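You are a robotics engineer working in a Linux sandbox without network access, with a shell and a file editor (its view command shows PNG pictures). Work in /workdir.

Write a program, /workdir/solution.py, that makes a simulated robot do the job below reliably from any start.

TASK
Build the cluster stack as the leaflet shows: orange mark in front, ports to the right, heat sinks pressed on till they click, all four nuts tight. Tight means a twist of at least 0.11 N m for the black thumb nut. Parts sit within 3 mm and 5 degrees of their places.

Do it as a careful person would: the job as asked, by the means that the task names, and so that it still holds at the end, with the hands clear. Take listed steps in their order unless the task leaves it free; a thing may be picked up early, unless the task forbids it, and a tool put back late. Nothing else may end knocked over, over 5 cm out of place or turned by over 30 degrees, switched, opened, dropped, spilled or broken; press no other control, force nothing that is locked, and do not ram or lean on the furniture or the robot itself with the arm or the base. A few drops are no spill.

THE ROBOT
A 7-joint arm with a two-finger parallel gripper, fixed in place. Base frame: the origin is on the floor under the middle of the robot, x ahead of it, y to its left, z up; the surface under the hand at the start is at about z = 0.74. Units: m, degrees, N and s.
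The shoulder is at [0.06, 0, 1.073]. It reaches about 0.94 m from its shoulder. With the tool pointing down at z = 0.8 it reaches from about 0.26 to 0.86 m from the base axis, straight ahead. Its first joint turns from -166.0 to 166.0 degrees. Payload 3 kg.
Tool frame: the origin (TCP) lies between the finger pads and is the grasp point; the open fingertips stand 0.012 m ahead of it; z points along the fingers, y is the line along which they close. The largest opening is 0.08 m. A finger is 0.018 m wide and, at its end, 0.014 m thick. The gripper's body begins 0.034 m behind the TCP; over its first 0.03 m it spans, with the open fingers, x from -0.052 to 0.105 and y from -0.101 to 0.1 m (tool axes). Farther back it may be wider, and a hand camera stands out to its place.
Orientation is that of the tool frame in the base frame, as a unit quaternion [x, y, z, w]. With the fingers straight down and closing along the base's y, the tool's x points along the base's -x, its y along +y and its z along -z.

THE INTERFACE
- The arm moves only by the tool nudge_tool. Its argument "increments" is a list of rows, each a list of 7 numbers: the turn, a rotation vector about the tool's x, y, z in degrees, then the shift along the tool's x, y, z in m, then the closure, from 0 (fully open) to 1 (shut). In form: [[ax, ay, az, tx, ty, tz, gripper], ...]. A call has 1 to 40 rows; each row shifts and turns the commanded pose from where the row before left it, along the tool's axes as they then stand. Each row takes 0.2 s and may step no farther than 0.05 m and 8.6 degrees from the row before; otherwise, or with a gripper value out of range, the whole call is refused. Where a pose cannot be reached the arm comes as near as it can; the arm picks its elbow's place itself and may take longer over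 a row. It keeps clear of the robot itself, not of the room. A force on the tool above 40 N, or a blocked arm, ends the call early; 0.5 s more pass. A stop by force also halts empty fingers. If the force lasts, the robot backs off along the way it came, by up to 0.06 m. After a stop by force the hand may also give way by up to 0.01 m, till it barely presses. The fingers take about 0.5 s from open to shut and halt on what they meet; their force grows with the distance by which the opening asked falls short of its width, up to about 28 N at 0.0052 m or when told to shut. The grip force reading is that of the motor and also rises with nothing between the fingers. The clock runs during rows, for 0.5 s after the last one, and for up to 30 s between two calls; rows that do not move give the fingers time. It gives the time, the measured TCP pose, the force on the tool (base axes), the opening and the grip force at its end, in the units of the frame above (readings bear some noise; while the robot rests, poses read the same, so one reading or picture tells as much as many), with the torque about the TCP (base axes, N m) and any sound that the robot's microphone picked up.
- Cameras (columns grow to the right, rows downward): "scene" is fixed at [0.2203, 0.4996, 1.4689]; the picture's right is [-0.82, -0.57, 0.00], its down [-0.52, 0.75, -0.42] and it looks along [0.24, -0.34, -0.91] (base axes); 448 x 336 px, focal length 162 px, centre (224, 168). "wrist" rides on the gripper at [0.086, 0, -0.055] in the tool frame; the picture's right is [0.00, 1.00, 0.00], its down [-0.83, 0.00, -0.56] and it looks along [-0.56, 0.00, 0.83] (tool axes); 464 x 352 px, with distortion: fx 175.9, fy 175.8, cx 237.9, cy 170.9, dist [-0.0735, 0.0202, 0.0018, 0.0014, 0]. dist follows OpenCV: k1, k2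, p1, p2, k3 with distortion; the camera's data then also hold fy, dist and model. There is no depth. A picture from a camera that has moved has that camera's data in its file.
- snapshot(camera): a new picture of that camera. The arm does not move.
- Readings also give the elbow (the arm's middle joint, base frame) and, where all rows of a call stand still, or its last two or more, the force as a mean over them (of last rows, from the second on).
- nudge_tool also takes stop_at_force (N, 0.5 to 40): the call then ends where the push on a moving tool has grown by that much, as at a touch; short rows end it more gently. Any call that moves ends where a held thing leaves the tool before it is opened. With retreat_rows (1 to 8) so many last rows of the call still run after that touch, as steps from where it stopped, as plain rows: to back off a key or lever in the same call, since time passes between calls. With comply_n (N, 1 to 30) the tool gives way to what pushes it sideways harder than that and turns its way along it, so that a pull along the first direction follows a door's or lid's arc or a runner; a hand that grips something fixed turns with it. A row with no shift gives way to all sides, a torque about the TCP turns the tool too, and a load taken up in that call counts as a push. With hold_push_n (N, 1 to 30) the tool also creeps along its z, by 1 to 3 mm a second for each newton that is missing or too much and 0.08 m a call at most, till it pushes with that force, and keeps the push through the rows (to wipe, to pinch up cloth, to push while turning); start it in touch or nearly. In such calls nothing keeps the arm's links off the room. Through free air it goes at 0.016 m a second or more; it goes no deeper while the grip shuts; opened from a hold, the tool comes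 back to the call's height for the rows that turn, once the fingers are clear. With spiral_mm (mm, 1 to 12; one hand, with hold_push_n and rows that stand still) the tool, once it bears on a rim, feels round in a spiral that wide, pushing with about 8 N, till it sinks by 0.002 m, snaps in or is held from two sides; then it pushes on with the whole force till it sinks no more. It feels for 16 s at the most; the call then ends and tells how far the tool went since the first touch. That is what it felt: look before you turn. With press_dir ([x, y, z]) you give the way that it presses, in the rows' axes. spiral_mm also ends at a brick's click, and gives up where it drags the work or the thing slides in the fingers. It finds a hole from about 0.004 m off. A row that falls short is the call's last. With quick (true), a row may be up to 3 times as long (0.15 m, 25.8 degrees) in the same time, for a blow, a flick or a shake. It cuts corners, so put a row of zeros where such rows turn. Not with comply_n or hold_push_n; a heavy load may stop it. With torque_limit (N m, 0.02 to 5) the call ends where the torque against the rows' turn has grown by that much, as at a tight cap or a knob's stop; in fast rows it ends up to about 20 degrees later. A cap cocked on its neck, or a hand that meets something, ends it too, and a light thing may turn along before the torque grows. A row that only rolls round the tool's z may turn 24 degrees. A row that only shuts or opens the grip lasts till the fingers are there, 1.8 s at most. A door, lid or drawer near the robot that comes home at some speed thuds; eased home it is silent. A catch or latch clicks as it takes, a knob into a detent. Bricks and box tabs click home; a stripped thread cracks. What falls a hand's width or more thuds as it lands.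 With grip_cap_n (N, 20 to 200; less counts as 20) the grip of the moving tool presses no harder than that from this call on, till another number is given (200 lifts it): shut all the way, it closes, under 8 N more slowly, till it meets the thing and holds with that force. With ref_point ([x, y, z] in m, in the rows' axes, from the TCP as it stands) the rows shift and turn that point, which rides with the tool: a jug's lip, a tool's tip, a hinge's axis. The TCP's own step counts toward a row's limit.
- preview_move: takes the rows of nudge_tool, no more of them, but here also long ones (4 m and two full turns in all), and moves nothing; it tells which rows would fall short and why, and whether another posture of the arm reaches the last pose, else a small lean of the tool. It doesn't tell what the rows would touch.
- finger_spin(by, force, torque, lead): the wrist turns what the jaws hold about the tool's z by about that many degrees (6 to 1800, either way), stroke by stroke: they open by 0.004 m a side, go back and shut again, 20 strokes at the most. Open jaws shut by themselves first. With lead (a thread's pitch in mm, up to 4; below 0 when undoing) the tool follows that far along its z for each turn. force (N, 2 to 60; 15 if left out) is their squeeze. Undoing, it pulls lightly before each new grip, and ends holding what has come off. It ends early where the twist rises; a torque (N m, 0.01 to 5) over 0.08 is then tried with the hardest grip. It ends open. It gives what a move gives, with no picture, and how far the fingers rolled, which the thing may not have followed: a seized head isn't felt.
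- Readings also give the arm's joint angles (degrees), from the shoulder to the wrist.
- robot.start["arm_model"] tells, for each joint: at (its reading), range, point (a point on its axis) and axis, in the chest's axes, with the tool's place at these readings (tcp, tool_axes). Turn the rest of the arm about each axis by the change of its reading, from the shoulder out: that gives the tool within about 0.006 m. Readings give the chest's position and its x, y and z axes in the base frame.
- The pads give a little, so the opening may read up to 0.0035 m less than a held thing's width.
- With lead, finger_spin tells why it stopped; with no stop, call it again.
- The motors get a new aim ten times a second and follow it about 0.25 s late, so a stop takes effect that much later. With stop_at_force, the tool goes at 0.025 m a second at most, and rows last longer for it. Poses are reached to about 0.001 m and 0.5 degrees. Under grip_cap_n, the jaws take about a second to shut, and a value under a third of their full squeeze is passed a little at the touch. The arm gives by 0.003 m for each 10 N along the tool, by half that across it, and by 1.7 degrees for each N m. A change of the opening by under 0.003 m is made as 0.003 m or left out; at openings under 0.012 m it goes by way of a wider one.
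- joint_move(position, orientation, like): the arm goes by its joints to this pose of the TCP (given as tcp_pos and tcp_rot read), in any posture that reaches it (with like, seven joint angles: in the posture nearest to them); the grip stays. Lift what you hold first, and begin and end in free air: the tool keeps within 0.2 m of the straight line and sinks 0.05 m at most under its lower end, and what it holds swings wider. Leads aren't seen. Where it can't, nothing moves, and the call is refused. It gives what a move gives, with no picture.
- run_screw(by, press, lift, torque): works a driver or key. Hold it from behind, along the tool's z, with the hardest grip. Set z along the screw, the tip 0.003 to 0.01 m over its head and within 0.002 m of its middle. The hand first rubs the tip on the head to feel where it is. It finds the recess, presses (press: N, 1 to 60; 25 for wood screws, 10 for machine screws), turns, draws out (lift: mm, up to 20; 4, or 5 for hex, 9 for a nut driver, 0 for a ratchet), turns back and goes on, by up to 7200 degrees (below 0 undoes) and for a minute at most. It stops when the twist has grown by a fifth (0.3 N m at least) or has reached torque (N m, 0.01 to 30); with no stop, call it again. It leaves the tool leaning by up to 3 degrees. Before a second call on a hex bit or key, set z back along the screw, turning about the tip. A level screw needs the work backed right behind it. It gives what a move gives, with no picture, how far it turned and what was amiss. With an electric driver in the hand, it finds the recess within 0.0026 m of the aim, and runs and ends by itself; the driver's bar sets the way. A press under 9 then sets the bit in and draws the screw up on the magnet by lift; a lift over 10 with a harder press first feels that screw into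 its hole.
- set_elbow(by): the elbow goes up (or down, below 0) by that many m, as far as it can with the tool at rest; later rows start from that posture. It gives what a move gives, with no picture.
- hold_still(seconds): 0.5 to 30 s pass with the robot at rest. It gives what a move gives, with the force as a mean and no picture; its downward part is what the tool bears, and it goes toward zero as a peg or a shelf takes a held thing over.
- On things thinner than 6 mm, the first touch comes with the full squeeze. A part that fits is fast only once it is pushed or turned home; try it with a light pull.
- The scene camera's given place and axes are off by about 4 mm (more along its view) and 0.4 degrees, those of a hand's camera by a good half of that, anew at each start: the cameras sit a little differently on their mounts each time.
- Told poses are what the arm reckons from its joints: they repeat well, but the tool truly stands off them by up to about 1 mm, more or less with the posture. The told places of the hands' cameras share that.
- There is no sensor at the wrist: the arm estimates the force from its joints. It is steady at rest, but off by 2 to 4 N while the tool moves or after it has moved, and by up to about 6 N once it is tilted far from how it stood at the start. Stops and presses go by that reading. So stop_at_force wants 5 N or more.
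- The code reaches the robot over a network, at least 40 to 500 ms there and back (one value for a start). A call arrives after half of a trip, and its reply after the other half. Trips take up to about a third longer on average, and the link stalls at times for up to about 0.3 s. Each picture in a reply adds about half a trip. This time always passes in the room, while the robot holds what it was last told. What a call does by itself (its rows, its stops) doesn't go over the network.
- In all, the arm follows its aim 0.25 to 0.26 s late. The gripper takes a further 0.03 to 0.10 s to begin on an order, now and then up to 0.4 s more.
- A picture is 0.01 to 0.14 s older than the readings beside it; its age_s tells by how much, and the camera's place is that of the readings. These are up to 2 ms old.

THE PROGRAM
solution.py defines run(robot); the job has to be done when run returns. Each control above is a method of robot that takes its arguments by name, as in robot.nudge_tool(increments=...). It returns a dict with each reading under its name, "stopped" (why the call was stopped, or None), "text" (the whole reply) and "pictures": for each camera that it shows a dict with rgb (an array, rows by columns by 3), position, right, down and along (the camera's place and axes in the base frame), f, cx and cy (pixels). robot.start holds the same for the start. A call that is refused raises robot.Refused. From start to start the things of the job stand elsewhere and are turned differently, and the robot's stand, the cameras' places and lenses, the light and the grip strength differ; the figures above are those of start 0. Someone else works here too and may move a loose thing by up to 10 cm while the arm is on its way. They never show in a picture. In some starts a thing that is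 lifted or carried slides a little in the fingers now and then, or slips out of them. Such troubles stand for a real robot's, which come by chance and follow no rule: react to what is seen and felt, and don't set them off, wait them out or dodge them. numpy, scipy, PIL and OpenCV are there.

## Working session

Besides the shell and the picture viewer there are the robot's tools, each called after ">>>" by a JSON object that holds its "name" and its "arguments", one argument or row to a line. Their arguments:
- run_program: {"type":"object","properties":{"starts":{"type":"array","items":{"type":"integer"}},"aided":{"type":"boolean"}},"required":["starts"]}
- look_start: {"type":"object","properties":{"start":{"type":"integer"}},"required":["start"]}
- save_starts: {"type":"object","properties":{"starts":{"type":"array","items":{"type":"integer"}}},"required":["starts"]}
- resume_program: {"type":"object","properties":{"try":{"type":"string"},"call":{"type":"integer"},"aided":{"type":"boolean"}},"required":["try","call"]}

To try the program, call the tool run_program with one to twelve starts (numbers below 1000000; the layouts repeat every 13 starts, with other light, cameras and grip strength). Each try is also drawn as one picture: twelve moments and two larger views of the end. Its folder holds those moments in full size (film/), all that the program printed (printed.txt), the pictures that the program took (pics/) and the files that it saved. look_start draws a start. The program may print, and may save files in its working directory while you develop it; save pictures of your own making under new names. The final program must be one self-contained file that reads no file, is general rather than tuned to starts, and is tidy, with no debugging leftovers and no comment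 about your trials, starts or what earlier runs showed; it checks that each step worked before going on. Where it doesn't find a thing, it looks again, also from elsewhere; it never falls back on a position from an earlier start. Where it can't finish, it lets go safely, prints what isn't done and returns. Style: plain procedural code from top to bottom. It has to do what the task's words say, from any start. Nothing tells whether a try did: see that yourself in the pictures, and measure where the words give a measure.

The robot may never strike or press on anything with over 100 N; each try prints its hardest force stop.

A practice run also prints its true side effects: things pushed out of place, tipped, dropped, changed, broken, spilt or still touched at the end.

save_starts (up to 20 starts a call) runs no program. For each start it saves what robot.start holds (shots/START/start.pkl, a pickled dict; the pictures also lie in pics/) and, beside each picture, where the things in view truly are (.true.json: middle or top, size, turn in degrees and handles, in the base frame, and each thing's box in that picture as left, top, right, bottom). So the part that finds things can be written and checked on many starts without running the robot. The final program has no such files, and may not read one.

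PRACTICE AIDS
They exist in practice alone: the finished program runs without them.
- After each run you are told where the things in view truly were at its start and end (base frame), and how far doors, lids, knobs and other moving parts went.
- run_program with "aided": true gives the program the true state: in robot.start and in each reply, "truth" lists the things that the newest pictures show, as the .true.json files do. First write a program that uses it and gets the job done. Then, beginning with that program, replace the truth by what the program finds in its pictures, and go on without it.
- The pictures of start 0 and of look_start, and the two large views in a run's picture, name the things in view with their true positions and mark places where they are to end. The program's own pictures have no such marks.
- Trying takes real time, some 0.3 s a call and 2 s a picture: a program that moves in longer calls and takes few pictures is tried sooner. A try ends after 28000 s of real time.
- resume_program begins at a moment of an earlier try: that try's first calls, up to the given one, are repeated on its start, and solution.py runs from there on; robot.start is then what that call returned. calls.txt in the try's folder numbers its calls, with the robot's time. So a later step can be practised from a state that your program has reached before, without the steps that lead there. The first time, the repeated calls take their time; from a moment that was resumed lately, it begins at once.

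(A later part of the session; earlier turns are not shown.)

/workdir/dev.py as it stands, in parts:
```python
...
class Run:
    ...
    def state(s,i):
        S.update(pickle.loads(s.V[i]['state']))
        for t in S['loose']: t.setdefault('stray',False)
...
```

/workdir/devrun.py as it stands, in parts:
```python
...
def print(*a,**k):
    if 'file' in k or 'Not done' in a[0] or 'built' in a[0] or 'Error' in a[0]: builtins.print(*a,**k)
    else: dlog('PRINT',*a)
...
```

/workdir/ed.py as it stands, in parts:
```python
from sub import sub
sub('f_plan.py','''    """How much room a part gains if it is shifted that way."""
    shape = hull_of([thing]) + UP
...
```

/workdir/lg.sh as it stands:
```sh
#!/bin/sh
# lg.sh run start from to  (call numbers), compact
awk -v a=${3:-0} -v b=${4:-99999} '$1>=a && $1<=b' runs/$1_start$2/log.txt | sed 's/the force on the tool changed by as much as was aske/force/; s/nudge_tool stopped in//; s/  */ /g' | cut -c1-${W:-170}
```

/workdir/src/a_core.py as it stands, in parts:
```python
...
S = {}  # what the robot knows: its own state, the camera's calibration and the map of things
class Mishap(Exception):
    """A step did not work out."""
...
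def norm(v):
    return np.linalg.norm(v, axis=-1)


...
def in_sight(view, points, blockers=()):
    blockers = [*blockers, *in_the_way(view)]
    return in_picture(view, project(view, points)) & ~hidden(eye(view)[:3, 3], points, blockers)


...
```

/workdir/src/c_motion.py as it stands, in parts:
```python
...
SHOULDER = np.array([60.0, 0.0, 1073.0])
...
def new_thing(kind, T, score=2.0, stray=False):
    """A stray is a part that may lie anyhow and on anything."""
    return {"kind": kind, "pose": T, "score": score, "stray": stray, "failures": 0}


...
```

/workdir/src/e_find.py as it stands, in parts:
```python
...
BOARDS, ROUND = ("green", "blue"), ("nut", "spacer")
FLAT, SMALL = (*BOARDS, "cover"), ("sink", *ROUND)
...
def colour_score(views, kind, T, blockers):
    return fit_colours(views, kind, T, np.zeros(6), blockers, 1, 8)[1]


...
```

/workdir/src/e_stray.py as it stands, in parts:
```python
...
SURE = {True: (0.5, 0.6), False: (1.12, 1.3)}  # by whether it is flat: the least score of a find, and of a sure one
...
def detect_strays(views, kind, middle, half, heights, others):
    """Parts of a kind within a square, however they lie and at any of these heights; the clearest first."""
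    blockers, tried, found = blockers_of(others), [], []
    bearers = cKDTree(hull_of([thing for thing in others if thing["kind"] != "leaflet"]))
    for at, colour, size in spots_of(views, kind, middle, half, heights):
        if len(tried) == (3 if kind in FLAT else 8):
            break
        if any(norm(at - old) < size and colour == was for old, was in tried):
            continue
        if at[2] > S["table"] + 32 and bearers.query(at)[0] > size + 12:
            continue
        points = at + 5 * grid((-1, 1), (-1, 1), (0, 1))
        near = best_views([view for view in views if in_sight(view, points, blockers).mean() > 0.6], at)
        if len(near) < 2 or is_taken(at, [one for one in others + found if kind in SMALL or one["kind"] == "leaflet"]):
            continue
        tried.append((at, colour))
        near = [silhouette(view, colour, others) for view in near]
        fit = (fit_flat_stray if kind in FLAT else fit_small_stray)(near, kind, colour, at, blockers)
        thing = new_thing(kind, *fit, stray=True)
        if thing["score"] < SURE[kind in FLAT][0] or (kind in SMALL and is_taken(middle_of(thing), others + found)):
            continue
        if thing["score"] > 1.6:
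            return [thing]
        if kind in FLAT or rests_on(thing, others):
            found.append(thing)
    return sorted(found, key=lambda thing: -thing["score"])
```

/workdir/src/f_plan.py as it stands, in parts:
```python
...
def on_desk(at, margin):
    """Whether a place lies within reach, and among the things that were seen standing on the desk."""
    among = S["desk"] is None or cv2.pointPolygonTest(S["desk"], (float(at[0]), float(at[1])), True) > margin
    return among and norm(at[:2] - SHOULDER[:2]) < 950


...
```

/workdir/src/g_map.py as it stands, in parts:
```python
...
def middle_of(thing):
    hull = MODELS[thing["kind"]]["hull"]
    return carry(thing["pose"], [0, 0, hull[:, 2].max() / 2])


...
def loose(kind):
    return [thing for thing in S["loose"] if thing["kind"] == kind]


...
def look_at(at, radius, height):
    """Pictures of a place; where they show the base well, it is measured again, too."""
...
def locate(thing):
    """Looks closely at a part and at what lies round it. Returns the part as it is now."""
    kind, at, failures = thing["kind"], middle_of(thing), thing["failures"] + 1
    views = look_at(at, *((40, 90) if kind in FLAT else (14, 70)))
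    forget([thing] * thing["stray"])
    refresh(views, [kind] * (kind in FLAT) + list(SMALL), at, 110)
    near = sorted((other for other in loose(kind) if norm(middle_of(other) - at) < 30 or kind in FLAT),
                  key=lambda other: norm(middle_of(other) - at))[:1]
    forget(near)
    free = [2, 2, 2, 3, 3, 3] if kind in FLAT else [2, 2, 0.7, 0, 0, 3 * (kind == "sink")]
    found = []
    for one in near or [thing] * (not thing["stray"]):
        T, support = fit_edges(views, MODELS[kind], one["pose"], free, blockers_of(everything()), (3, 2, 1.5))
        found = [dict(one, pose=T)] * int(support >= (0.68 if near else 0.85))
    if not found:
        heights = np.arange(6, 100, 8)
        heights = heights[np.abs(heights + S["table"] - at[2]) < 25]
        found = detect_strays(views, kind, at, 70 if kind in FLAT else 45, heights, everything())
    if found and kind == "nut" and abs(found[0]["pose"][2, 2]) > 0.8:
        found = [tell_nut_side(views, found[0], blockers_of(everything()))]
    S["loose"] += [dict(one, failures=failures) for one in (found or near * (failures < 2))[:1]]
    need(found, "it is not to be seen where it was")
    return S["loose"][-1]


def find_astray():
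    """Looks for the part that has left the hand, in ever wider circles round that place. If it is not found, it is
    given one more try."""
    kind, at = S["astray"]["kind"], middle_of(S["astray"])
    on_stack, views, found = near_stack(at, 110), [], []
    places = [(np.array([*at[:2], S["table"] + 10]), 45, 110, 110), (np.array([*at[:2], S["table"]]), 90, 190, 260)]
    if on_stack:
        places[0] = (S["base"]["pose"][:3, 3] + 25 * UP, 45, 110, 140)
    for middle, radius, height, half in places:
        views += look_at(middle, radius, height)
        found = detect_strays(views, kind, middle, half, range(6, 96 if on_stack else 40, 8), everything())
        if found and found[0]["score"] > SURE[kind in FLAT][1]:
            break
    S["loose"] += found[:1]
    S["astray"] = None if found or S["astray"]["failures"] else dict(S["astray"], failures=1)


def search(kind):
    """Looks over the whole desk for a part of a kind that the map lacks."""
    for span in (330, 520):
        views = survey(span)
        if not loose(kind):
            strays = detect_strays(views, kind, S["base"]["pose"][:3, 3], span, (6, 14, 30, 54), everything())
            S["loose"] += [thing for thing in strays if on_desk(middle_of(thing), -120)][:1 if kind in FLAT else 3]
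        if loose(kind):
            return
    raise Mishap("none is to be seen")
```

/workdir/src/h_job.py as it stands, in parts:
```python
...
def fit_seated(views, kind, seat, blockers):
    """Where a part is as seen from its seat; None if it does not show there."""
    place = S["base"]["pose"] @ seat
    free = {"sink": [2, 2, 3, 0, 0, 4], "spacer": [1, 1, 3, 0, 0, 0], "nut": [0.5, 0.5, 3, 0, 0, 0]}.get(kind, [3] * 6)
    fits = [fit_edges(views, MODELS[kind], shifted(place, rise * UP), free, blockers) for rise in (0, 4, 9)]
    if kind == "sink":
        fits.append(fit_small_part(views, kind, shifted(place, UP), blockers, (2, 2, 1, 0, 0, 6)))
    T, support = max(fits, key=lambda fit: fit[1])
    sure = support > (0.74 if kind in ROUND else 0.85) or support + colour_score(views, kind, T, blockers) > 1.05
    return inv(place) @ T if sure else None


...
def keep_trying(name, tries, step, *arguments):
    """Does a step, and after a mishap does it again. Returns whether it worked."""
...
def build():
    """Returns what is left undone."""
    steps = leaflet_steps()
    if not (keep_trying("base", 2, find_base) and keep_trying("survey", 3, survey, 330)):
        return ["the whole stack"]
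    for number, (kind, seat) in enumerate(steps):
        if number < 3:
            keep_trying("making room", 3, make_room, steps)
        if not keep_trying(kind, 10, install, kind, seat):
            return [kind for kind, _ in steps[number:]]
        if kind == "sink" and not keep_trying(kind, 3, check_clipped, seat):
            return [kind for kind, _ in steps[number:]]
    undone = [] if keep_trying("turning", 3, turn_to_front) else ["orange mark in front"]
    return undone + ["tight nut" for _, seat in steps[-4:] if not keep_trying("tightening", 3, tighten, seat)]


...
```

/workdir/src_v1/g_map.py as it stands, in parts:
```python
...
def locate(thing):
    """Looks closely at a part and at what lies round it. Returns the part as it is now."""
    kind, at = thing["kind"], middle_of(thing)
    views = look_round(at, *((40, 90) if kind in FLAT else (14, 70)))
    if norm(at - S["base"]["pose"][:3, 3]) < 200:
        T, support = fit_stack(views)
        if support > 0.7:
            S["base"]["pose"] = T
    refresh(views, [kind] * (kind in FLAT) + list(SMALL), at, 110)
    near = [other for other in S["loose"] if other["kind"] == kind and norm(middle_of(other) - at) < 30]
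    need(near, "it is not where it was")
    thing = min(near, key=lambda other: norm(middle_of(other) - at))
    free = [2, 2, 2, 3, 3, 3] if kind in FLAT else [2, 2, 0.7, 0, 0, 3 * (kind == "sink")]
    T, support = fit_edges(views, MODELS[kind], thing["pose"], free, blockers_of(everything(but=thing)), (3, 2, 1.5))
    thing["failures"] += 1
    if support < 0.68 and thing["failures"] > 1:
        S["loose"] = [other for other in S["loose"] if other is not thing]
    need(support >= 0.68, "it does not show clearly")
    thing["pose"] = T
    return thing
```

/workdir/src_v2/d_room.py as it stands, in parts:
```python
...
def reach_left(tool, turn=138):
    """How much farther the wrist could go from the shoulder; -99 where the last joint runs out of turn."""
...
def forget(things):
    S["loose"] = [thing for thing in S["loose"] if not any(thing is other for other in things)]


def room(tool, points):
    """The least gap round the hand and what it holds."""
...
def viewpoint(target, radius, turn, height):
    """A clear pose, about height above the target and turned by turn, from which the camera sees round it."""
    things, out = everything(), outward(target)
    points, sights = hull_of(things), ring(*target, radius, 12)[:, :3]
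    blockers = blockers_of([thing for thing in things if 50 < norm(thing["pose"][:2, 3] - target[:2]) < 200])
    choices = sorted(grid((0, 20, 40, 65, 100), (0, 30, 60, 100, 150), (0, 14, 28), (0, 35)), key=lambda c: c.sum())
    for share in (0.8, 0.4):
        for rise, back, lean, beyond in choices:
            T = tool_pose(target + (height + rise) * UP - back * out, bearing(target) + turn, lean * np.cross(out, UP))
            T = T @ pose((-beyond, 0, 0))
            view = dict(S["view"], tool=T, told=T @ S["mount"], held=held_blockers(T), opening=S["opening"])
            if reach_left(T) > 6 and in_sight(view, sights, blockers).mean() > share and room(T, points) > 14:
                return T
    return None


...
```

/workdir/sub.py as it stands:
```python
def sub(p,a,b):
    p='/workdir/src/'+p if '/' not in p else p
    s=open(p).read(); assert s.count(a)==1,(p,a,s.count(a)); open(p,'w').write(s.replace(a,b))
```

```bash
cd /workdir; cat seatt.py; grep -n "SURE" src/*.py; for k in spacer nut; do echo $k; cat runs/03[01]_start*/log.txt | grep "fit_seated.* $k " | awk '{print $NF, ($6=="None"||$7=="None")?"None":"ok"}' | sort -n | uniq -c | head -32 | tr '\n' ';'; echo; done; grep PRINT runs/031_start*/log.txt | cut -c10-140
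```

```text
from dev import *
import os,sys
if not os.path.exists('seatcases.pk'):
  C=[]
  for run,sts in ((30,(53,54,68,56,57,58,59,61,62,63,64,65)),):
    for st in sts:
      r=Run(run,st)
      for l in open(r.d+'/log.txt'):
        w=l.split()
        if len(w)>5 and w[2]=='fit_seated' and w[5] in('nut','spacer'):
            i=int(w[4][1:]); C.append((st,i,w[5],l.strip()[-50:],[r.V[k] for k in (i-2,i-1,i)]))
  pickle.dump(C,open('seatcases.pk','wb'))
C=pickle.load(open('seatcases.pk','rb')); kind=sys.argv[1]; M0=MODELS[kind]
def sp(R): return dict(M0,edges=np.vstack([ring(0,0,SPACER,R,24),ring(0,0,SPACER,2.3,12,colour=DARK),ring(0,0,0,R,16,weight=.4)]),posts=[(0,0,R,3,SPACER-2,(0,0,0))])
res={}
for st,i,k,l,V in C:
    if k!=kind: continue
    S.update(pickle.loads(V[-1]['state'])); V=[dict(v,rgb=np.float32(cv2.imdecode(v['rgb'],1))) for v in V]
    track_stack(V); seat=S['stack'][-1][1]; S['stack']=S['stack'][:-1]; bl=blockers_of(everything()); o=''
    for R in (6,) if kind=='spacer' else (0,):
        if R: MODELS[kind]=sp(R)
        off=fit_seated(V,kind,seat,bl); cs=colour_score(V,kind,S['base']['pose']@seat@(off if off is not None else np.eye(4)),bl)
        res.setdefault((R,st),[]).append([S['support'],cs,np.nan if off is None else off[2,3]])
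        if off is None: print(st,i,R,'None %.2f %.2f'%(S['support'],cs),l)
for k in sorted(res): a=np.array(res[k]); print(k,'sup',a[:,0].min().round(2),a[:,0].mean().round(2),'col',a[:,1].min().round(2),a[:,1].mean().round(2),'sum min',(a[:,0]+a[:,1]).min().round(2),'z',np.nanmin(a[:,2]).round(1),np.nanmax(a[:,2]).round(1))
src/e_stray.py:65:SURE = {True: (0.5, 0.6), False: (1.12, 1.3)}  # by whether it is flat: the least score of a find, and of a sure one
src/e_stray.py:228:        if thing["score"] < SURE[kind in FLAT][0] or (kind in SMALL and is_taken(middle_of(thing), others + found)):
src/g_map.py:241:        if found and found[0]["score"] > SURE[kind in FLAT][1]:
spacer
      1 0.35 None;      2 0.43 None;      1 0.44 None;      1 0.70 None;      2 0.75 ok;      2 0.78 ok;      1 0.79 ok;      3 0.81 ok;      2 0.82 ok;      3 0.83 ok;      1 0.84 ok;      4 0.85 ok;      3 0.86 ok;      9 0.87 ok;     11 0.88 ok;     14 0.89 ok;     12 0.90 ok;     21 0.91 ok;     10 0.92 ok;     20 0.93 ok;     14 0.94 ok;     21 0.95 ok;     19 0.96 ok;      7 0.97 ok;      8 0.98 ok;      2 0.99 ok;
nut
      1 0.30 None;      1 0.41 ok;      2 0.47 ok;      4 0.48 ok;      2 0.49 ok;      4 0.50 ok;      2 0.52 ok;      1 0.53 None;      2 0.53 ok;      3 0.54 ok;      4 0.55 ok;      3 0.56 ok;      1 0.57 None;      1 0.57 ok;      2 0.58 ok;      7 0.59 ok;      4 0.60 ok;      3 0.61 ok;      1 0.62 ok;      2 0.63 ok;      1 0.64 None;      6 0.64 ok;      1 0.65 ok;      2 0.66 ok;      1 0.67 ok;      2 0.68 ok;      4 0.69 ok;      7 0.70 ok;      2 0.71 ok;      3 0.72 ok;      5 0.73 ok;      4 0.74 ok;
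start104/log.txt: 486  880  PRINT spacer: it is not on its seat
start104/log.txt: 488  893  PRINT spacer: the arm was stopped on its way
start104/log.txt: 490  897  PRINT spacer: the arm was stopped on its way
start104/log.txt: 492  902  PRINT spacer: the arm was stopped on its way
start104/log.txt: 494  907  PRINT spacer: the arm was stopped on its way
start104/log.txt: 496  913  PRINT spacer: the arm was stopped on its way
start104/log.txt: 498  919  PRINT spacer: the arm was stopped on its way
start104/log.txt: 500  924  PRINT spacer: the arm was stopped on its way
start104/log.txt: 502  930  PRINT spacer: the arm was stopped on its way
start104/log.txt: 504  935  PRINT spacer: the arm was stopped on its way
start107/log.txt: 109  223  PRINT green: it slipped out of the fingers
start107/log.txt: 398  758  PRINT spacer: it is not to be seen where it was
start107/log.txt: 552 1030  PRINT cover: it slipped out of the fingers
start107/log.txt: 567 1058  PRINT cover: it is not on its seat
start108/log.txt: 106  207  PRINT sink: it has been moved
start109/log.txt: 580  876  PRINT cover: it does not go on
start111/log.txt: 782 1714  PRINT nut: the fingers did not close on it
start111/log.txt: 793 1731  PRINT nut: it is not to be seen where it was
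start113/log.txt:  98  185  PRINT sink: it is not to be seen where it was
start114/log.txt: 134  228  PRINT sink: it slipped out of the fingers
start114/log.txt: 149  254  PRINT sink: it is not on its seat
start115/log.txt: 153  243  PRINT sink: it did not click
start115/log.txt: 279  435  PRINT spacer: it is not to be seen where it was
```

```bash
cd /workdir; for k in nut; do echo $k; cat runs/031_start*/log.txt | grep "fit_seated.* $k " | awk '{print $NF, ($6=="None"||$7=="None")?"None":"ok"}' | sort -n | uniq -c | head -32 | tr '\n' ';'; echo; done; W=170 sh lg.sh 031 111 770 815; echo; W=170 sh lg.sh 031 109 500 600 | tail -50
```

```text
nut
      1 0.73 ok;      1 0.77 ok;      1 0.78 ok;      9 0.79 ok;      1 0.80 ok;      9 0.81 ok;      5 0.82 ok;      6 0.83 ok;      9 0.84 ok;      8 0.85 ok;      8 0.86 ok;      6 0.87 ok;      9 0.88 ok;      4 0.89 ok;      6 0.90 ok;      4 0.91 ok;      1 0.92 ok;      2 0.93 ok;
 772 1703 locate -> nut [605.2 135.9 740.8] y0.0 t0.0 s1.54
 772 1703 plan_grasp -> grasp w18 slant0 lean0 lead8.0 r0 k0 gap15.0 reach230 c0.0
 782 1714 MISHAP the fingers did not close on it v275
 782 1714 PRINT nut: the fingers did not close on it
 782 1714 recover v275 
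 784 1717 install v275 nut [ 39. -22. 73.2] real 2162
 793 1731 detect_strays -> v275-277 
 793 1731 MISHAP it is not to be seen where it was v278
 793 1731 PRINT nut: it is not to be seen where it was
 793 1731 recover v278 
 794 1734 install v278 nut [ 39. -22. 73.2] real 2173
 803 1748 locate -> nut [679.5 166.1 740.9] y0.0 t0.0 s1.73
 803 1748 plan_grasp -> grasp w18 slant0 lean0 lead8.0 r0 k0 gap15.0 reach153 c0.0
 811 1760 grip v283 moved 0.29 sup 1.00 [ 0.4 -0.1 14.7] lean 0.0
 813 1764 fit_stack -> v284 n1 [0.9 0.1 0. ] y-0.2 t0.0 0.96
 815 1765 line_up -> v286

 510 798 grip v204 moved 1.80 sup 1.00 [-42.9 -0.6 1.1] lean 16.4
 512 803 fit_stack -> v205 n1 [-0.4 0.4 0. ] y-0.6 t0.0 0.88
 520 807 line_up -> v210
 521 807 ! row 7: force F [-0.8, -0.2, 0.2] w 0.0564 at [632.6 255.9 828.7] q7 -4.3 Tz 0.0 0.0
 528 822 fit_stack -> v212 n3 [ 0. 0.1 -0. ] y-0.0 t0.0 0.82
 530 826 fit_stack -> v213 n1 [-0.3 0.4 0. ] y-0.5 t0.0 0.88
 538 831 line_up -> v218
 539 831 ! row 8: force F [-1.4, 2.8, 0.7] w 0.0564 at [632.4 255.6 829. ] q7 -2.1 Tz -0.04 0.04
 541 834 fit_stack -> v218 n1 [-0.3 0.5 0. ] y-0.6 t0.0 0.90
 543 835 line_up -> v220
 544 835 ! row 8: force F [-1.2, 1.6, 1.2] w 0.0564 at [633.2 256. 828.8] q7 -2.3 Tz -0.06 0.08
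 546 838 fit_stack -> v220 n1 [-0.2 0.2 0. ] y-0.6 t0.0 0.85
 552 842 line_up -> v224
 553 842 ! row 7: force F [0.0, 0.6, 1.3] w 0.0564 at [632.2 256.5 828.3] q7 -2.2 Tz 0.08 -0.03
 560 857 fit_stack -> v226 n3 [ 0.1 -0.1 -0. ] y-0.1 t0.0 0.83
 560 857 grip v226 moved 2.41 sup 1.00 [-43.4 -0.3 2.4] lean 15.9
 562 861 fit_stack -> v227 n1 [-0.4 0.4 0.1] y-0.3 t0.0 0.87
 568 864 line_up -> v231
 569 864 ! row 8: force F [-0.2, 2.5, 0.2] w 0.0564 at [632.3 255.3 828.6] q7 -0.6 Tz 0.02 -0.13
 571 868 grip v231 moved 0.91 sup 1.00 [-43.6 -0.2 2.8] lean 15.7
 571 868 fit_stack -> v231 n1 [-0.5 0.4 0.1] y-0.5 t0.0 0.90
 573 869 line_up -> v233
 574 869 ! row 6: force F [-1.9, -0.2, -1.0] w 0.0564 at [632.6 256.7 829.1] q7 0.4 Tz -0.01 0.09
 576 872 fit_stack -> v233 n1 [-0.6 0.2 0.1] y-0.1 t0.0 0.92
 578 873 line_up -> v235
 579 873 ! row 9: force F [-2.1, 0.5, 0.2] w 0.0564 at [632. 255.4 828.4] q7 -0.5 Tz 0.13 0.06
 580 876 MISHAP it does not go on v235
 580 876 PRINT cover: it does not go on
 580 876 recover v235 
 582 880 put_aside v235 
 585 883 ! row 13: the force on the tool changed by as much as was ask F [-0.9, -1.3, 2.1] w 0.0564 at [422.2 309.5 755.5] q7 41.1 Tz -0.01 0.06
 587 890 install v236 cover [ 0. 0. 69.2] real 1022
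 594 900 locate -> cover [465.5 308.1 740.1] y0.1 t0.1 s1.93
 594 900 plan_grasp -> grasp w58 slant0 lean0 lead6.5 r0 k0 gap15.0 reach281 c1.0
```

```bash
cd /workdir; cp -r src src_v3; cat > fix1.py <<'EOF'
from sub import sub
sub('h_job.py','''    sure = support > (0.74 if kind in ROUND else 0.85) or support + colour_score(views, kind, T, blockers) > 1.05
''','''    sure = support > (0.66 if kind in ROUND else 0.85) or support + colour_score(views, kind, T, blockers) > 1.05
''')
sub('h_job.py','''        if not loose(kind):
            search(kind)
''','''        if not loose(kind) and not search(kind):
            S["astray"] = new_thing(kind, S["base"]["pose"] @ seat, stray=True)
            raise Mishap("none is to be seen")
''')
sub('h_job.py','''keep_trying(kind, 10, install''','''keep_trying(kind, 14, install''')
sub('g_map.py','''    """Looks over the whole desk for a part of a kind that the map lacks."""''','''    """Looks over the whole desk for a part of a kind that the map lacks. Returns whether there is one."""''')
sub('g_map.py','''            S["loose"] += [thing for thing in strays if on_desk(middle_of(thing), -120)][:1 if kind in FLAT else 3]
        if loose(kind):
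            return
    raise Mishap("none is to be seen")
''','''            S["loose"] += strays[:1 if kind in FLAT else 3]
        if loose(kind):
            return True
    return False
''')
sub('e_stray.py','''        if any(norm(at - old) < size and colour == was for old, was in tried):
''','''        if not on_desk(at, -140) or any(norm(at - old) < size and colour == was for old, was in tried):
''')
sub('g_map.py','''    """Looks for the part that has left the hand, in ever wider circles round that place. If it is not found, it is
    given one more try."""''','''    """Looks for the part that has left the hand, in ever wider circles round that place. Unless it is seen clearly,
    it is given one more try."""''')
sub('g_map.py','''        if found and found[0]["score"] > SURE[kind in FLAT][1]:
            break
    S["loose"] += found[:1]
    S["astray"] = None if found or S["astray"]["failures"] else dict(S["astray"], failures=1)
''','''        if sure := found and found[0]["score"] > SURE[kind in FLAT][1]:
            break
    S["astray"]["failures"] += 1
    if sure or S["astray"]["failures"] > 1:
        S["loose"], S["astray"] = S["loose"] + found[:1], None
''')
sub('g_map.py','''    kind, at, failures = thing["kind"], middle_of(thing), thing["failures"] + 1
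    views = look_at(at, *((40, 90) if kind in FLAT else (14, 70)))
    forget([thing] * thing["stray"])
''','''    thing["failures"] += 1
    kind, at, failures = thing["kind"], middle_of(thing), thing["failures"]
    if thing["stray"] and failures > 2:
        forget([thing])
    views = look_at(at, *((40, 90) if kind in FLAT else (14, 70)))
    if thing["stray"]:
        forget([thing])
''')
sub('f_plan.py','''    return among and norm(at[:2] - SHOULDER[:2]) < 950
''','''    return among and 200 < norm(at[:2] - SHOULDER[:2]) < 950
''')
sub('d_room.py','''            if reach_left(T) > 6 and in_sight(view, sights, blockers).mean() > share and room(T, points) > 14:
                return T
''','''            reached = reach_left(T) > 6 and norm(T[:2, 3]) > 270
            if reached and in_sight(view, sights, blockers).mean() > share and room(T, points) > 14:
                return T
''')
EOF
python3 fix1.py; diff -r src src_v3 | head -5; python3 - <<'EOF'
from dev import *
# desk hull + all true things per layout
for st in (104,106,107,108,109,110,111,112,113,114,115,116):
    r=Run(31,st); r.state(60); d=S['desk'].reshape(-1,2); print(st,st%13,d.min(0),d.max(0),'minr',norm(d).min().round(),S['base']['pose'][:2,3])
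EOF
```

```text
diff -r src/d_room.py src_v3/d_room.py
151,152c151
<             reached = reach_left(T) > 6 and norm(T[:2, 3]) > 270
<             if reached and in_sight(view, sights, blockers).mean() > share and room(T, points) > 14:
---
104 0 [162.28 199.17] [787.14 830.07] minr 484.0 [344.33 426.6 ]
106 2 [138.17 307.82] [670.71 927.53] minr 537.0 [368.78 492.1 ]
107 3 [ 569.76 -265.61] [1020.48  327.65] minr 572.0 [726.62  12.9 ]
108 4 [ 605.39 -262.78] [1026.73  260.51] minr 607.0 [662.16 103.25]
109 5 [235.83  72.98] [1043.46  793.32] minr 542.0 [667.08 280.94]
110 6 [-87.56 325.6 ] [741.44 833.84] minr 427.0 [395.61 406.23]
111 7 [ 93.06 126.77] [863.81 863.59] minr 463.0 [415.54 299.58]
112 8 [93.98 92.65] [827.39 788.13] minr 500.0 [493.17 300.34]
113 9 [ 19.85 274.48] [ 881.31 1010.32] minr 551.0 [437.29 510.94]
114 10 [-81.35 336.71] [764.3  748.78] minr 419.0 [370.18 412.36]
115 11 [-27.7  310.92] [ 696.03 1062.79] minr 547.0 [403.76 554.97]
116 12 [-33.62 283.78] [730.81 995.99] minr 498.0 [462.15 485.19]
```

```bash
cd /workdir; cat src/*.py > solution.py; python3 -m pyflakes solution.py 2>&1 | head; python3 -c "import solution; print('ok')"; awk 'length>120' solution.py | wc -l; cat src/b_models.py src/e_find.py
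```

```text
python3.13: No module named pyflakes
ok
0


# ---------------------------------------------------------------- the parts
# Every part has its origin in the middle of its underside.

RODS = np.array([(39, 22), (-39, 22), (-39, -22), (39, -22)], float)
ROD_TIP, STANDOFF, PCB, SPACER, COVER, NUT, SINK = 82.0, 22.0, 1.6, 22.0, 4.0, 11.0, 15.0
KNURL = 8.55  # the radius of a nut's outline
CHIP = np.array([-8.0, -2.0, PCB + 2.2])
DARK, LIGHT = (-1, -1, -1), (1, 1, 1)
PLAIN, BLACK, WHITE, SHINY, DOTTED, ORANGE, GREEN, BLUE, PALE, WOOD = range(10)


def skin(boxes, pitch=4.0):
    """Points on the faces of boxes."""
    parts = []
    for low, high in np.array(boxes, float):
        points = grid(*(np.linspace(a, b, int(np.ceil((b - a) / pitch)) + 1) for a, b in zip(low, high)))
        parts.append(points[np.any((points == low) | (points == high), axis=1)])
    return np.vstack(parts)


def drum(x, y, radius, low, high):
    heights = np.linspace(low, high, int((high - low) / 4) + 2)
    return np.vstack([[x, y, high], *(ring(x, y, z, radius, max(4, round(2 * radius)))[:, :3] for z in heights)])


def column(x, y, half, low, high):
    return box(x - half, x + half, y - half, y + half, low, high)


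def paint(points, colour, weight):
    """Rows of: point, colour, weight. With a weight below 0 the points must not have that colour."""
    return np.column_stack([points[:, :3], np.tile([colour, weight / len(points)], (len(points), 1))])


def patch(x0, x1, y0, y1, z, colour, weight, pitch=6.0):
    xs, ys = (np.linspace(a, b, round((b - a) / pitch) + 1) for a, b in ((x0, x1), (y0, y1)))
    return paint(grid(xs, ys, [z]), colour, weight)


def part(stencil, boxes, edges=(), posts=(), hull=None):
    """Colours to look for, boxes that hide what lies behind, edges and round posts to fit, points to keep off."""
    return {"stencil": np.vstack(stencil), "boxes": np.array(boxes, float), "posts": list(posts),
            "edges": np.vstack([np.zeros((0, 14)), *edges]), "hull": skin(boxes) if hull is None else hull}


def base_model():
    plate = rim(0, 0, 12, 120, 82, corner=14, pitch=7)
    stencil = [paint(plate, PLAIN, 0.55), patch(-9, 9, -42, -38, 12, ORANGE, 0.45, 4), paint(plate, WOOD, -0.25),
               paint(rim(0, 0, 8, 144, 106, pitch=8), PLAIN, -0.55), paint(rim(0, -43, 12, 36, 18), ORANGE, -0.2)]
    edges = [rim(0, 0, 11.4, 128.6, 90.7, corner=11, wall=11, weight=0.6),
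             rim(0, -40.15, 12.15, 24.3, 9.3, pitch=2, colour=(1, 0.3, -0.6)),
             *(ring(x, y, STANDOFF, 4.25, 12, colour=(1, 1, -0.3)) for x, y in RODS)]
    boxes = [box(-64, 64, -45, 45, 0, 11), *(column(x, y, 1.2, STANDOFF, 81) for x, y in RODS),
             *(column(x, y, 2.5, 11, STANDOFF) for x, y in RODS)]
    hull = np.vstack([skin([box(-65, 65, -46, 46, 0, 12)], 6), *(drum(x, y, 2, STANDOFF, ROD_TIP) for x, y in RODS),
                      *(drum(x, y, 4.5, 12, STANDOFF) for x, y in RODS)])
    return part(stencil, boxes, edges, [(x, y, 2.0, 72, 79, LIGHT) for x, y in RODS], hull)


def board_model(colour, gold):
    stencil = [patch(6, 21, -18, 17, PCB, colour, 0.3), patch(-30, 4, 12, 17, PCB, colour, 0.15),
               patch(-30, 4, -20, -16, PCB, colour, 0.15), patch(-44, -32, 10, 15, PCB, colour, 0.1),
               patch(-44, -32, -15, -10, PCB, colour, 0.1), patch(26, 32, 19, 27, PCB, colour, 0.1, 4),
               patch(19, 32, -27, -19, PCB, colour, 0.1, 4),
               paint(rim(0, 0, 0, 99, 65, pitch=6), colour, -0.45), patch(30, 45, -12, 12, PCB + 15, colour, -0.25),
               patch(-15, -1, -9, 5, CHIP[2], colour, -0.2), patch(-25, 20, 24, 24, PCB + 8.5, colour, -0.1)]
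    edges = [rim(0, 0, PCB - 0.4, 92.4, 58.4, pitch=4, wall=0.6, weight=0.4),
             *(ring(x, y, PCB, 4.3, 14, colour=gold) for x, y in RODS),
             rim(-8, -2, CHIP[2], 20.8, 21, weight=0.5), rim(-34.1, 0, PCB + 1.5, 12, 14, weight=0.5),
             rim(37.5, 7.8, PCB + 15, 21, 14.3, colour=LIGHT, weight=0.4),
             rim(37.5, -7.7, PCB + 13.2, 21, 14.6, colour=LIGHT, weight=0.4)]
    boxes = [box(-46, 46, -29, 29, 0, PCB - 0.5), box(27, 48, 0.5, 15, 0, PCB + 15),
             box(27, 48, -15, -0.5, 0, PCB + 13.2), box(-28, 23, 21.5, 26.5, 0, PCB + 8.5),
             box(-28, 15, -29, -22.5, 0, PCB + 3)]
    return part(stencil, boxes, edges)


def cover_model():
    stencil = [paint(rim(0, 0, COVER, 86, 52, pitch=6), ORANGE, 1), paint(rim(0, 0, 2, 101, 67, pitch=6), ORANGE, -1)]
    edges = [rim(0, 0, COVER, 92, 58, wall=COVER, weight=0.6),
             *(ring(x, y, COVER, 2.3, 12, colour=DARK) for x, y in RODS)]
    return part(stencil, [box(-46, 46, -29, 29, 0, COVER)], edges)


def sink_model():
    stencil = [patch(-11, 11, -11, 11, SINK, PLAIN, 1, 3.7), paint(rim(0, 0, 11, 36, 36), PLAIN, -1)]
    edges = [rim(x, y, SINK, 2.95, 2.95, corner=0, colour=LIGHT) for x, y in 4.86 * (grid(range(6), range(6)) - 2.5)]
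    return part(stencil, [column(0, 0, 13.5, 0, SINK)], edges)


def spacer_model():
    stencil = [paint(ring(0, 0, SPACER, 4.2, 12), WHITE, 1), paint(ring(0, 0, SPACER, 10, 16), WHITE, -1)]
    edges = [ring(0, 0, SPACER, 6, 24), ring(0, 0, SPACER, 2.3, 12, colour=DARK), ring(0, 0, 0, 6, 16, weight=0.4)]
    return part(stencil, [column(0, 0, 4.2, 0, SPACER)], edges, [(0, 0, 6, 3, SPACER - 2, (0, 0, 0))],
                drum(0, 0, 6, 0, SPACER))


def nut_model():
    stencil = [paint(ring(0, 0, NUT, 6, 12), BLACK, 1), paint(ring(0, 0, NUT, 13.5, 16), BLACK, -1)]
    edges = [ring(0, 0, NUT, KNURL, 32, wall=NUT), ring(0, 0, NUT, 2, 10, colour=DARK)]
    return part(stencil, [column(0, 0, 5.8, 0, NUT)], edges, [(0, 0, KNURL, 2, NUT - 2, DARK)], drum(0, 0, 9, 0, NUT))


def rest_model():
    stencil = [paint(rim(0, 0, 5, 350, 26, pitch=10), PALE, 1), paint(rim(0, 0, 3, 374, 50, pitch=10), PALE, -1)]
    return part(stencil, [box(-180, 180, -18, 18, 0, 5)], hull=skin([box(-182, 182, -18, 18, 0, 16)]))


def tray_model():
    inside, outside = rim(0, 0, 15, 190, 190, pitch=14), rim(0, 0, 15, 240, 240, pitch=14)
    stencil = [paint(inside, WHITE, 0.5), paint(inside, PLAIN, 0.5), paint(outside, PLAIN, -1)]
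    return part(stencil, [column(0, 0, 108, 0, 8)], hull=skin([column(0, 0, 108, 0, 24)], 8))


def leaflet_model():
    """It stands on its x axis and leans back toward its y."""
    lean = pose(turn=(55, 0, 0))
    along = np.linspace(-200, 200, 31)
    stencil = [paint(carry(lean, grid(along, [8, 20], [0])), WHITE, 0.6), paint(grid(along, [-10], [0]), WHITE, -0.7),
               paint(carry(lean, grid(along, [110, 220], [0])), PLAIN, 0.4),
               paint(carry(lean, grid([-224, 224], [0, 12, 24], [0])), WHITE, -0.3)]
    face = carry(lean, grid(np.arange(-240, 241, 10), np.arange(0, 330, 10), [4]))
    return part(stencil, [box(-210, 210, 40, 190, 0, 50), box(-210, 210, 100, 190, 0, 130)], hull=face)


MODELS = {"base": base_model(), "green": board_model(GREEN, (1, 0, -0.4)), "blue": board_model(BLUE, (1, 0.5, -1)),
          "cover": cover_model(), "sink": sink_model(), "spacer": spacer_model(), "nut": nut_model(),
          "rest": rest_model(), "tray": tray_model(), "leaflet": leaflet_model()}


# ---------------------------------------------------------------- finding things by their colours

def ramp(value, low, high):
    return np.clip((value - low) / (high - low), 0, 1)


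def white_balance(views):
    """The white body of the hand fills the foot of each picture."""
    white = np.median(np.vstack([view["rgb"][-35:-5].reshape(-1, 3) for view in views]), 0)
    S["gain"] = np.float32(np.clip(white.mean() / white, 0.85, 1.18))


def colours(view):
    """For each pixel, how well it goes with each of the named colours; last, whether the hand leaves it free."""
    if "colours" not in view:
        rgb = view["rgb"] * S["gain"]
        light = rgb.mean(-1)
        brown = light[np.abs((rgb[..., 0] - rgb[..., 2]) / (3 * light + 30) - 0.145) < 0.05]
        rgb *= np.clip(88 / np.percentile(np.append(brown, np.full(2000, 88)), 35), 0.7, 1.4)
        (r, g, b), light = np.moveaxis(rgb, -1, 0), rgb.mean(-1)
        warm, leafy = (r - b) / (3 * light + 30), (g - (r + b) / 2) / (3 * light + 30)
        green, blue = ramp(leafy, 0.04, 0.11) * ramp(g - r, 0, 15), ramp(-warm, 0.07, 0.13) * ramp(b - g, 10, 25)
        plain = ramp(warm, 0.09, 0.04) * (1 - green) * (1 - blue)
        white = plain * ramp(light, 115, 165)
        black = np.maximum(ramp(light, 60, 38) * ramp(r - b, 24, 12), plain * ramp(light, 85, 55))
        orange = np.max([ramp(warm, 0.18, 0.25) * ramp(r, 140, 190), ramp(r - g, 48, 72) * ramp(r, 110, 150),
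                         ramp(light, 170, 195) * ramp(r - b, 40, 65) * ramp(r + b - 2 * g, -18, -4)], 0)
        round_about = cv2.medianBlur(np.uint8(np.clip(light, 1, 255)), 101)
        shiny = plain * ramp(light / round_about, 1.15, 1.5)
        spot = cv2.getStructuringElement(cv2.MORPH_ELLIPSE, (9, 9))
        dots = plain * ramp(light / (cv2.morphologyEx(light, cv2.MORPH_OPEN, spot) + 10), 1.15, 1.6)
        dotted = cv2.morphologyEx(cv2.morphologyEx(dots, cv2.MORPH_CLOSE, spot), cv2.MORPH_OPEN, spot)
        pale = ramp(warm, 0.06, 0.11) * ramp(warm, 0.33, 0.27) * ramp(light / round_about, 1.1, 1.35)
        wood = ramp(warm, 0.04, 0.08) * ramp(warm, 0.3, 0.24) * ramp(leafy, -0.05, -0.03) * ramp(light, 185, 160)
        free = np.ones(light.shape, np.float32)
        for T, boxes in in_the_way(view):
            for corners in boxes:
                cv2.fillConvexPoly(free, cv2.convexHull(np.int32(project(view, carry(T, skin([corners], 15))))), 0)
        free[[0, -1]] = free[:, [0, -1]] = 0
        layers = np.dstack([plain, black, white, shiny, dotted, orange, green, blue, pale, wood, free])
        view["colours"] = np.uint8(255 * layers * free[..., None])
    return view["colours"]


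def colours_at(view, points):
    return sample(colours(view), project(view, points)) / np.float32(255)


def worth(view, points):
    """A view counts for more where it is near and looks steeply down."""
    way = eye(view)[:3, 3] - points
    return (100 * np.maximum(way[..., 2], 0) / np.sum(way * way, -1)) ** 2


def plan_view(views, middle, half, height, cell):
    """The colours on a level square as all views show them together, and the places of its cells."""
    steps = np.arange(-half, half + cell, cell)
    points = grid(middle[0] + steps, middle[1] + steps, [S["table"] + height])
    total = np.zeros((len(points), WOOD + 2), np.float32)
    for view, first in itertools.product(views, range(0, len(points), 20000)):
        some = points[first:first + 20000]
        ahead = (some - eye(view)[:3, 3]) @ eye(view)[:3, 2] > 20
        total[first:first + 20000] += colours_at(view, some) * (worth(view, some) * ahead)[:, None]
    total = total.reshape(len(steps), len(steps), -1)
    return total[..., :-1] / (total[..., -1:] + 1e-3), points.reshape(len(steps), len(steps), 3)


def scan(views, stencil, middle, half, height, cell, yaws, count):
    """The level poses at which a stencil matches the plan view best, each with its score."""
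    stencil = stencil[stencil[:, 2] < 30]
    size = int(norm(stencil[:, :2]).max() / cell) + 1
    plan, points = plan_view(views, middle, half + size * cell, height, cell)
    points = points[size:-size, size:-size]
    best, turned, found = np.zeros(points.shape[:2]), np.zeros(points.shape[:2]), []
    for yaw in yaws:
        cells, score = np.rint(carry(pose(yaw=yaw), stencil[:, :3])[:, :2] / cell).astype(int) + size, 0
        for colour in np.unique(stencil[:, 3]):
            kernel = np.zeros((2 * size + 1, 2 * size + 1), np.float32)
            np.add.at(kernel, tuple(cells[stencil[:, 3] == colour].T), stencil[stencil[:, 3] == colour, 4])
            score = score + cv2.filter2D(plan[..., int(colour)], -1, kernel)[size:-size, size:-size]
        turned[score > best], best = yaw, np.maximum(best, score)
    while len(found) < count and best.max() > 0.15:
        i, j = np.unravel_index(best.argmax(), best.shape)
        found.append((pose([*points[i, j, :2], S["table"]], turned[i, j]), best[i, j]))
        best[norm(points - points[i, j]) < 0.8 * size * cell] = 0
    return found


def fit_colours(views, kind, T, free, blockers=(), rounds=8, tries=120):
    """Searches round T for the pose that shows the stencil best. Returns it and a score of up to 1."""
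    stencil, free = MODELS[kind]["stencil"], np.array(free, float)
    points, colour, weight = stencil[:, :3], stencil[:, 3].astype(int), stencil[:, 4]
    seen = [worth(view, carry(T, points)) * in_sight(view, carry(T, points), blockers) for view in views]
    chosen = np.argsort([-share @ np.abs(weight) for share in seen])[:5]
    total = sum(seen[k] for k in chosen)
    weight = weight * (total > 0)
    weight /= np.maximum(0.7, np.where(weight > 0, weight[weight > 0].sum(), -weight[weight < 0].sum()))
    dice, mean, spread = np.random.default_rng(0), np.zeros(6), free
    for _ in range(rounds):
        steps = np.vstack([mean, mean + spread * dice.standard_normal((tries, 6))])
        turns = Rotation.from_rotvec(steps[:, 3:], degrees=True).as_matrix() @ T[:3, :3]
        moved = points @ turns.transpose(0, 2, 1) + (T[:3, 3] + steps[:, :3])[:, None]
        scores = sum(colours_at(views[k], moved)[:, np.arange(len(points)), colour]
                     @ (weight * seen[k] / (total + 1e-9)) for k in chosen)
        elite = steps[np.argsort(-scores)[:tries // 8]]
        mean, spread = elite.mean(0), 0.7 * elite.std(0) + 0.3 * spread
    return nudged(T, mean), float(scores.max())


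BOARDS, ROUND = ("green", "blue"), ("nut", "spacer")
FLAT, SMALL = (*BOARDS, "cover"), ("sink", *ROUND)
# For each kind: how many there are, the height and cell of its plan view, the turns to try, the least score.
SOUGHT = {"leaflet": (1, 10, 5, range(0, 360, 4), 0.4), "tray": (1, 15, 5, range(0, 90, 5), 0.52),
          "base": (1, 12, 3, range(0, 360, 10), 0.4), "rest": (1, 6, 3, range(0, 180, 3), 0.35),
          "green": (1, 14, 3, range(0, 360, 20), 0.4), "blue": (1, 14, 3, range(0, 360, 20), 0.4),
          "cover": (1, 16, 3, range(0, 180, 10), 0.55), "sink": (2, SINK, 2, range(0, 90, 15), 0.4),
          "nut": (4, NUT, 2, [0], 0.4), "spacer": (8, SPACER, 2, [0], 0.4)}


def blockers_of(things, spare=0.0):
    return [(thing["pose"], MODELS[thing["kind"]]["boxes"] + [[-spare], [spare]]) for thing in things]


def best_views(views, at, count=4):
    return sorted(views, key=lambda view: -worth(view, at) * in_sight(view, [at])[0])[:count]


def fit_flat_part(views, kind, T, blockers):
    """Boards and the cover may lie aslant on other things. Returns the pose, colour score and edge support."""
    starts = [T @ pose((0, 0, 12), yaw) for yaw in range(0, 180 if kind == "cover" else 360, 45)]
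    rough = sorted((fit_colours(views, kind, start, [8, 8, 8, 14, 14, 16], blockers, 6) for start in starts),
                   key=lambda fit: -fit[1])
    fits, near = [], best_views(views, T[:3, 3])
    for T, _ in rough[:3]:
        T, score = fit_colours(views, kind, T, [3, 3, 4, 7, 7, 5], blockers, 10)
        T, support = fit_edges(near, MODELS[kind], T, [4, 4, 4, 6, 6, 4], blockers, (5, 4, 3, 2, 1.5))
        fits.append((T, score, support))
    return max(fits, key=lambda fit: fit[1] + fit[2])


def fit_small_part(views, kind, T, blockers, free=(2, 2, 0, 0, 0, 6)):
    """The pins of a heat sink look alike, so it is also tried turned and a pin aside."""
    if kind != "sink":
        return fit_edges(views, MODELS[kind], T, [3, 3, 0, 0, 0, 0], blockers, (3, 2, 1.5))
    T = max((fit_edges(views, MODELS[kind], T @ pose(yaw=yaw), free, blockers, (2, 1.5, 1.5))
             for yaw in (0, -12, 12, -25, 25, 45)), key=lambda fit: fit[1])[0]
    T = max((T @ pose(4.86 * step) for step in grid((-1, 0, 1), (-1, 0, 1), [0])),
            key=lambda T: fit_edges(views, MODELS[kind], T, free, blockers, [1.5])[1]
            + colour_score(views, kind, T, blockers))
    return fit_edges(views, MODELS[kind], T, free, blockers, (1.5, 1.5))


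def colour_score(views, kind, T, blockers):
    return fit_colours(views, kind, T, np.zeros(6), blockers, 1, 8)[1]


def is_taken(at, others):
    """Whether this place lies behind the leaflet or inside one of the other things."""
    for thing in others:
        local = carry(inv(thing["pose"]), [at])
        if thing["kind"] == "leaflet" and local[0, 1] > 0 and abs(local[0, 0]) < 215 + local[0, 1]:
            return True
        least = {"tray": -99, "base": 6}.get(thing["kind"], 3)
        if gap_to(MODELS[thing["kind"]]["boxes"], local) < least:
            return True
    return False


def faces(leaflet, at):
    x, y, _ = carry(inv(leaflet), at)
    return abs(x) < 230 and -420 < y < -60


def wood_round(views, at, radius=32):
    points = ring(*at[:2], S["table"], radius, 24)[:, :3]
    total = sum(colours_at(view, points) * worth(view, points)[:, None] for view in views)
    return total[:, WOOD].sum() / (total[:, -1].sum() + 1e-6)


def detect(views, kind, middle, half, others):
    """The things of a kind that the views show within a square, the clearest first."""
    count, height, cell, yaws, least = SOUGHT[kind]
    found = []
    for T, _ in scan(views, MODELS[kind]["stencil"], middle, half, height, cell, yaws, 2 * count + 4):
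        at = T[:3, 3] + 8 * UP
        if is_taken(at, [thing for thing in others + found if kind in SMALL or thing["kind"] == "leaflet"]):
            continue
        if kind == "leaflet" and not faces(T, middle):
            continue
        near = blockers_of([thing for thing in others if norm(thing["pose"][:3, 3] - at) < 260], 1.5)
        if kind in FLAT:
            T, score, support = fit_flat_part(views, kind, T, near)
        else:
            T, score = fit_colours(views, kind, T, [cell, cell, 0, 0, 0, yaws[1] if yaws[-1] else 0], near)
            support = 0.0
        if score < least:
            continue
        if kind in SMALL:
            T, support = fit_small_part(best_views(views, at), kind, T, near)
            if support < 0.55 or score + 2 * support < 1.85 or wood_round(views, at) < 0.2:
                continue
            if is_taken(T[:3, 3] + 8 * UP, others + found):
                continue
        found.append(new_thing(kind, T, score + support))
        if count == 1 and score > 0.75:
            break
    return sorted(found, key=lambda thing: -thing["score"])
```

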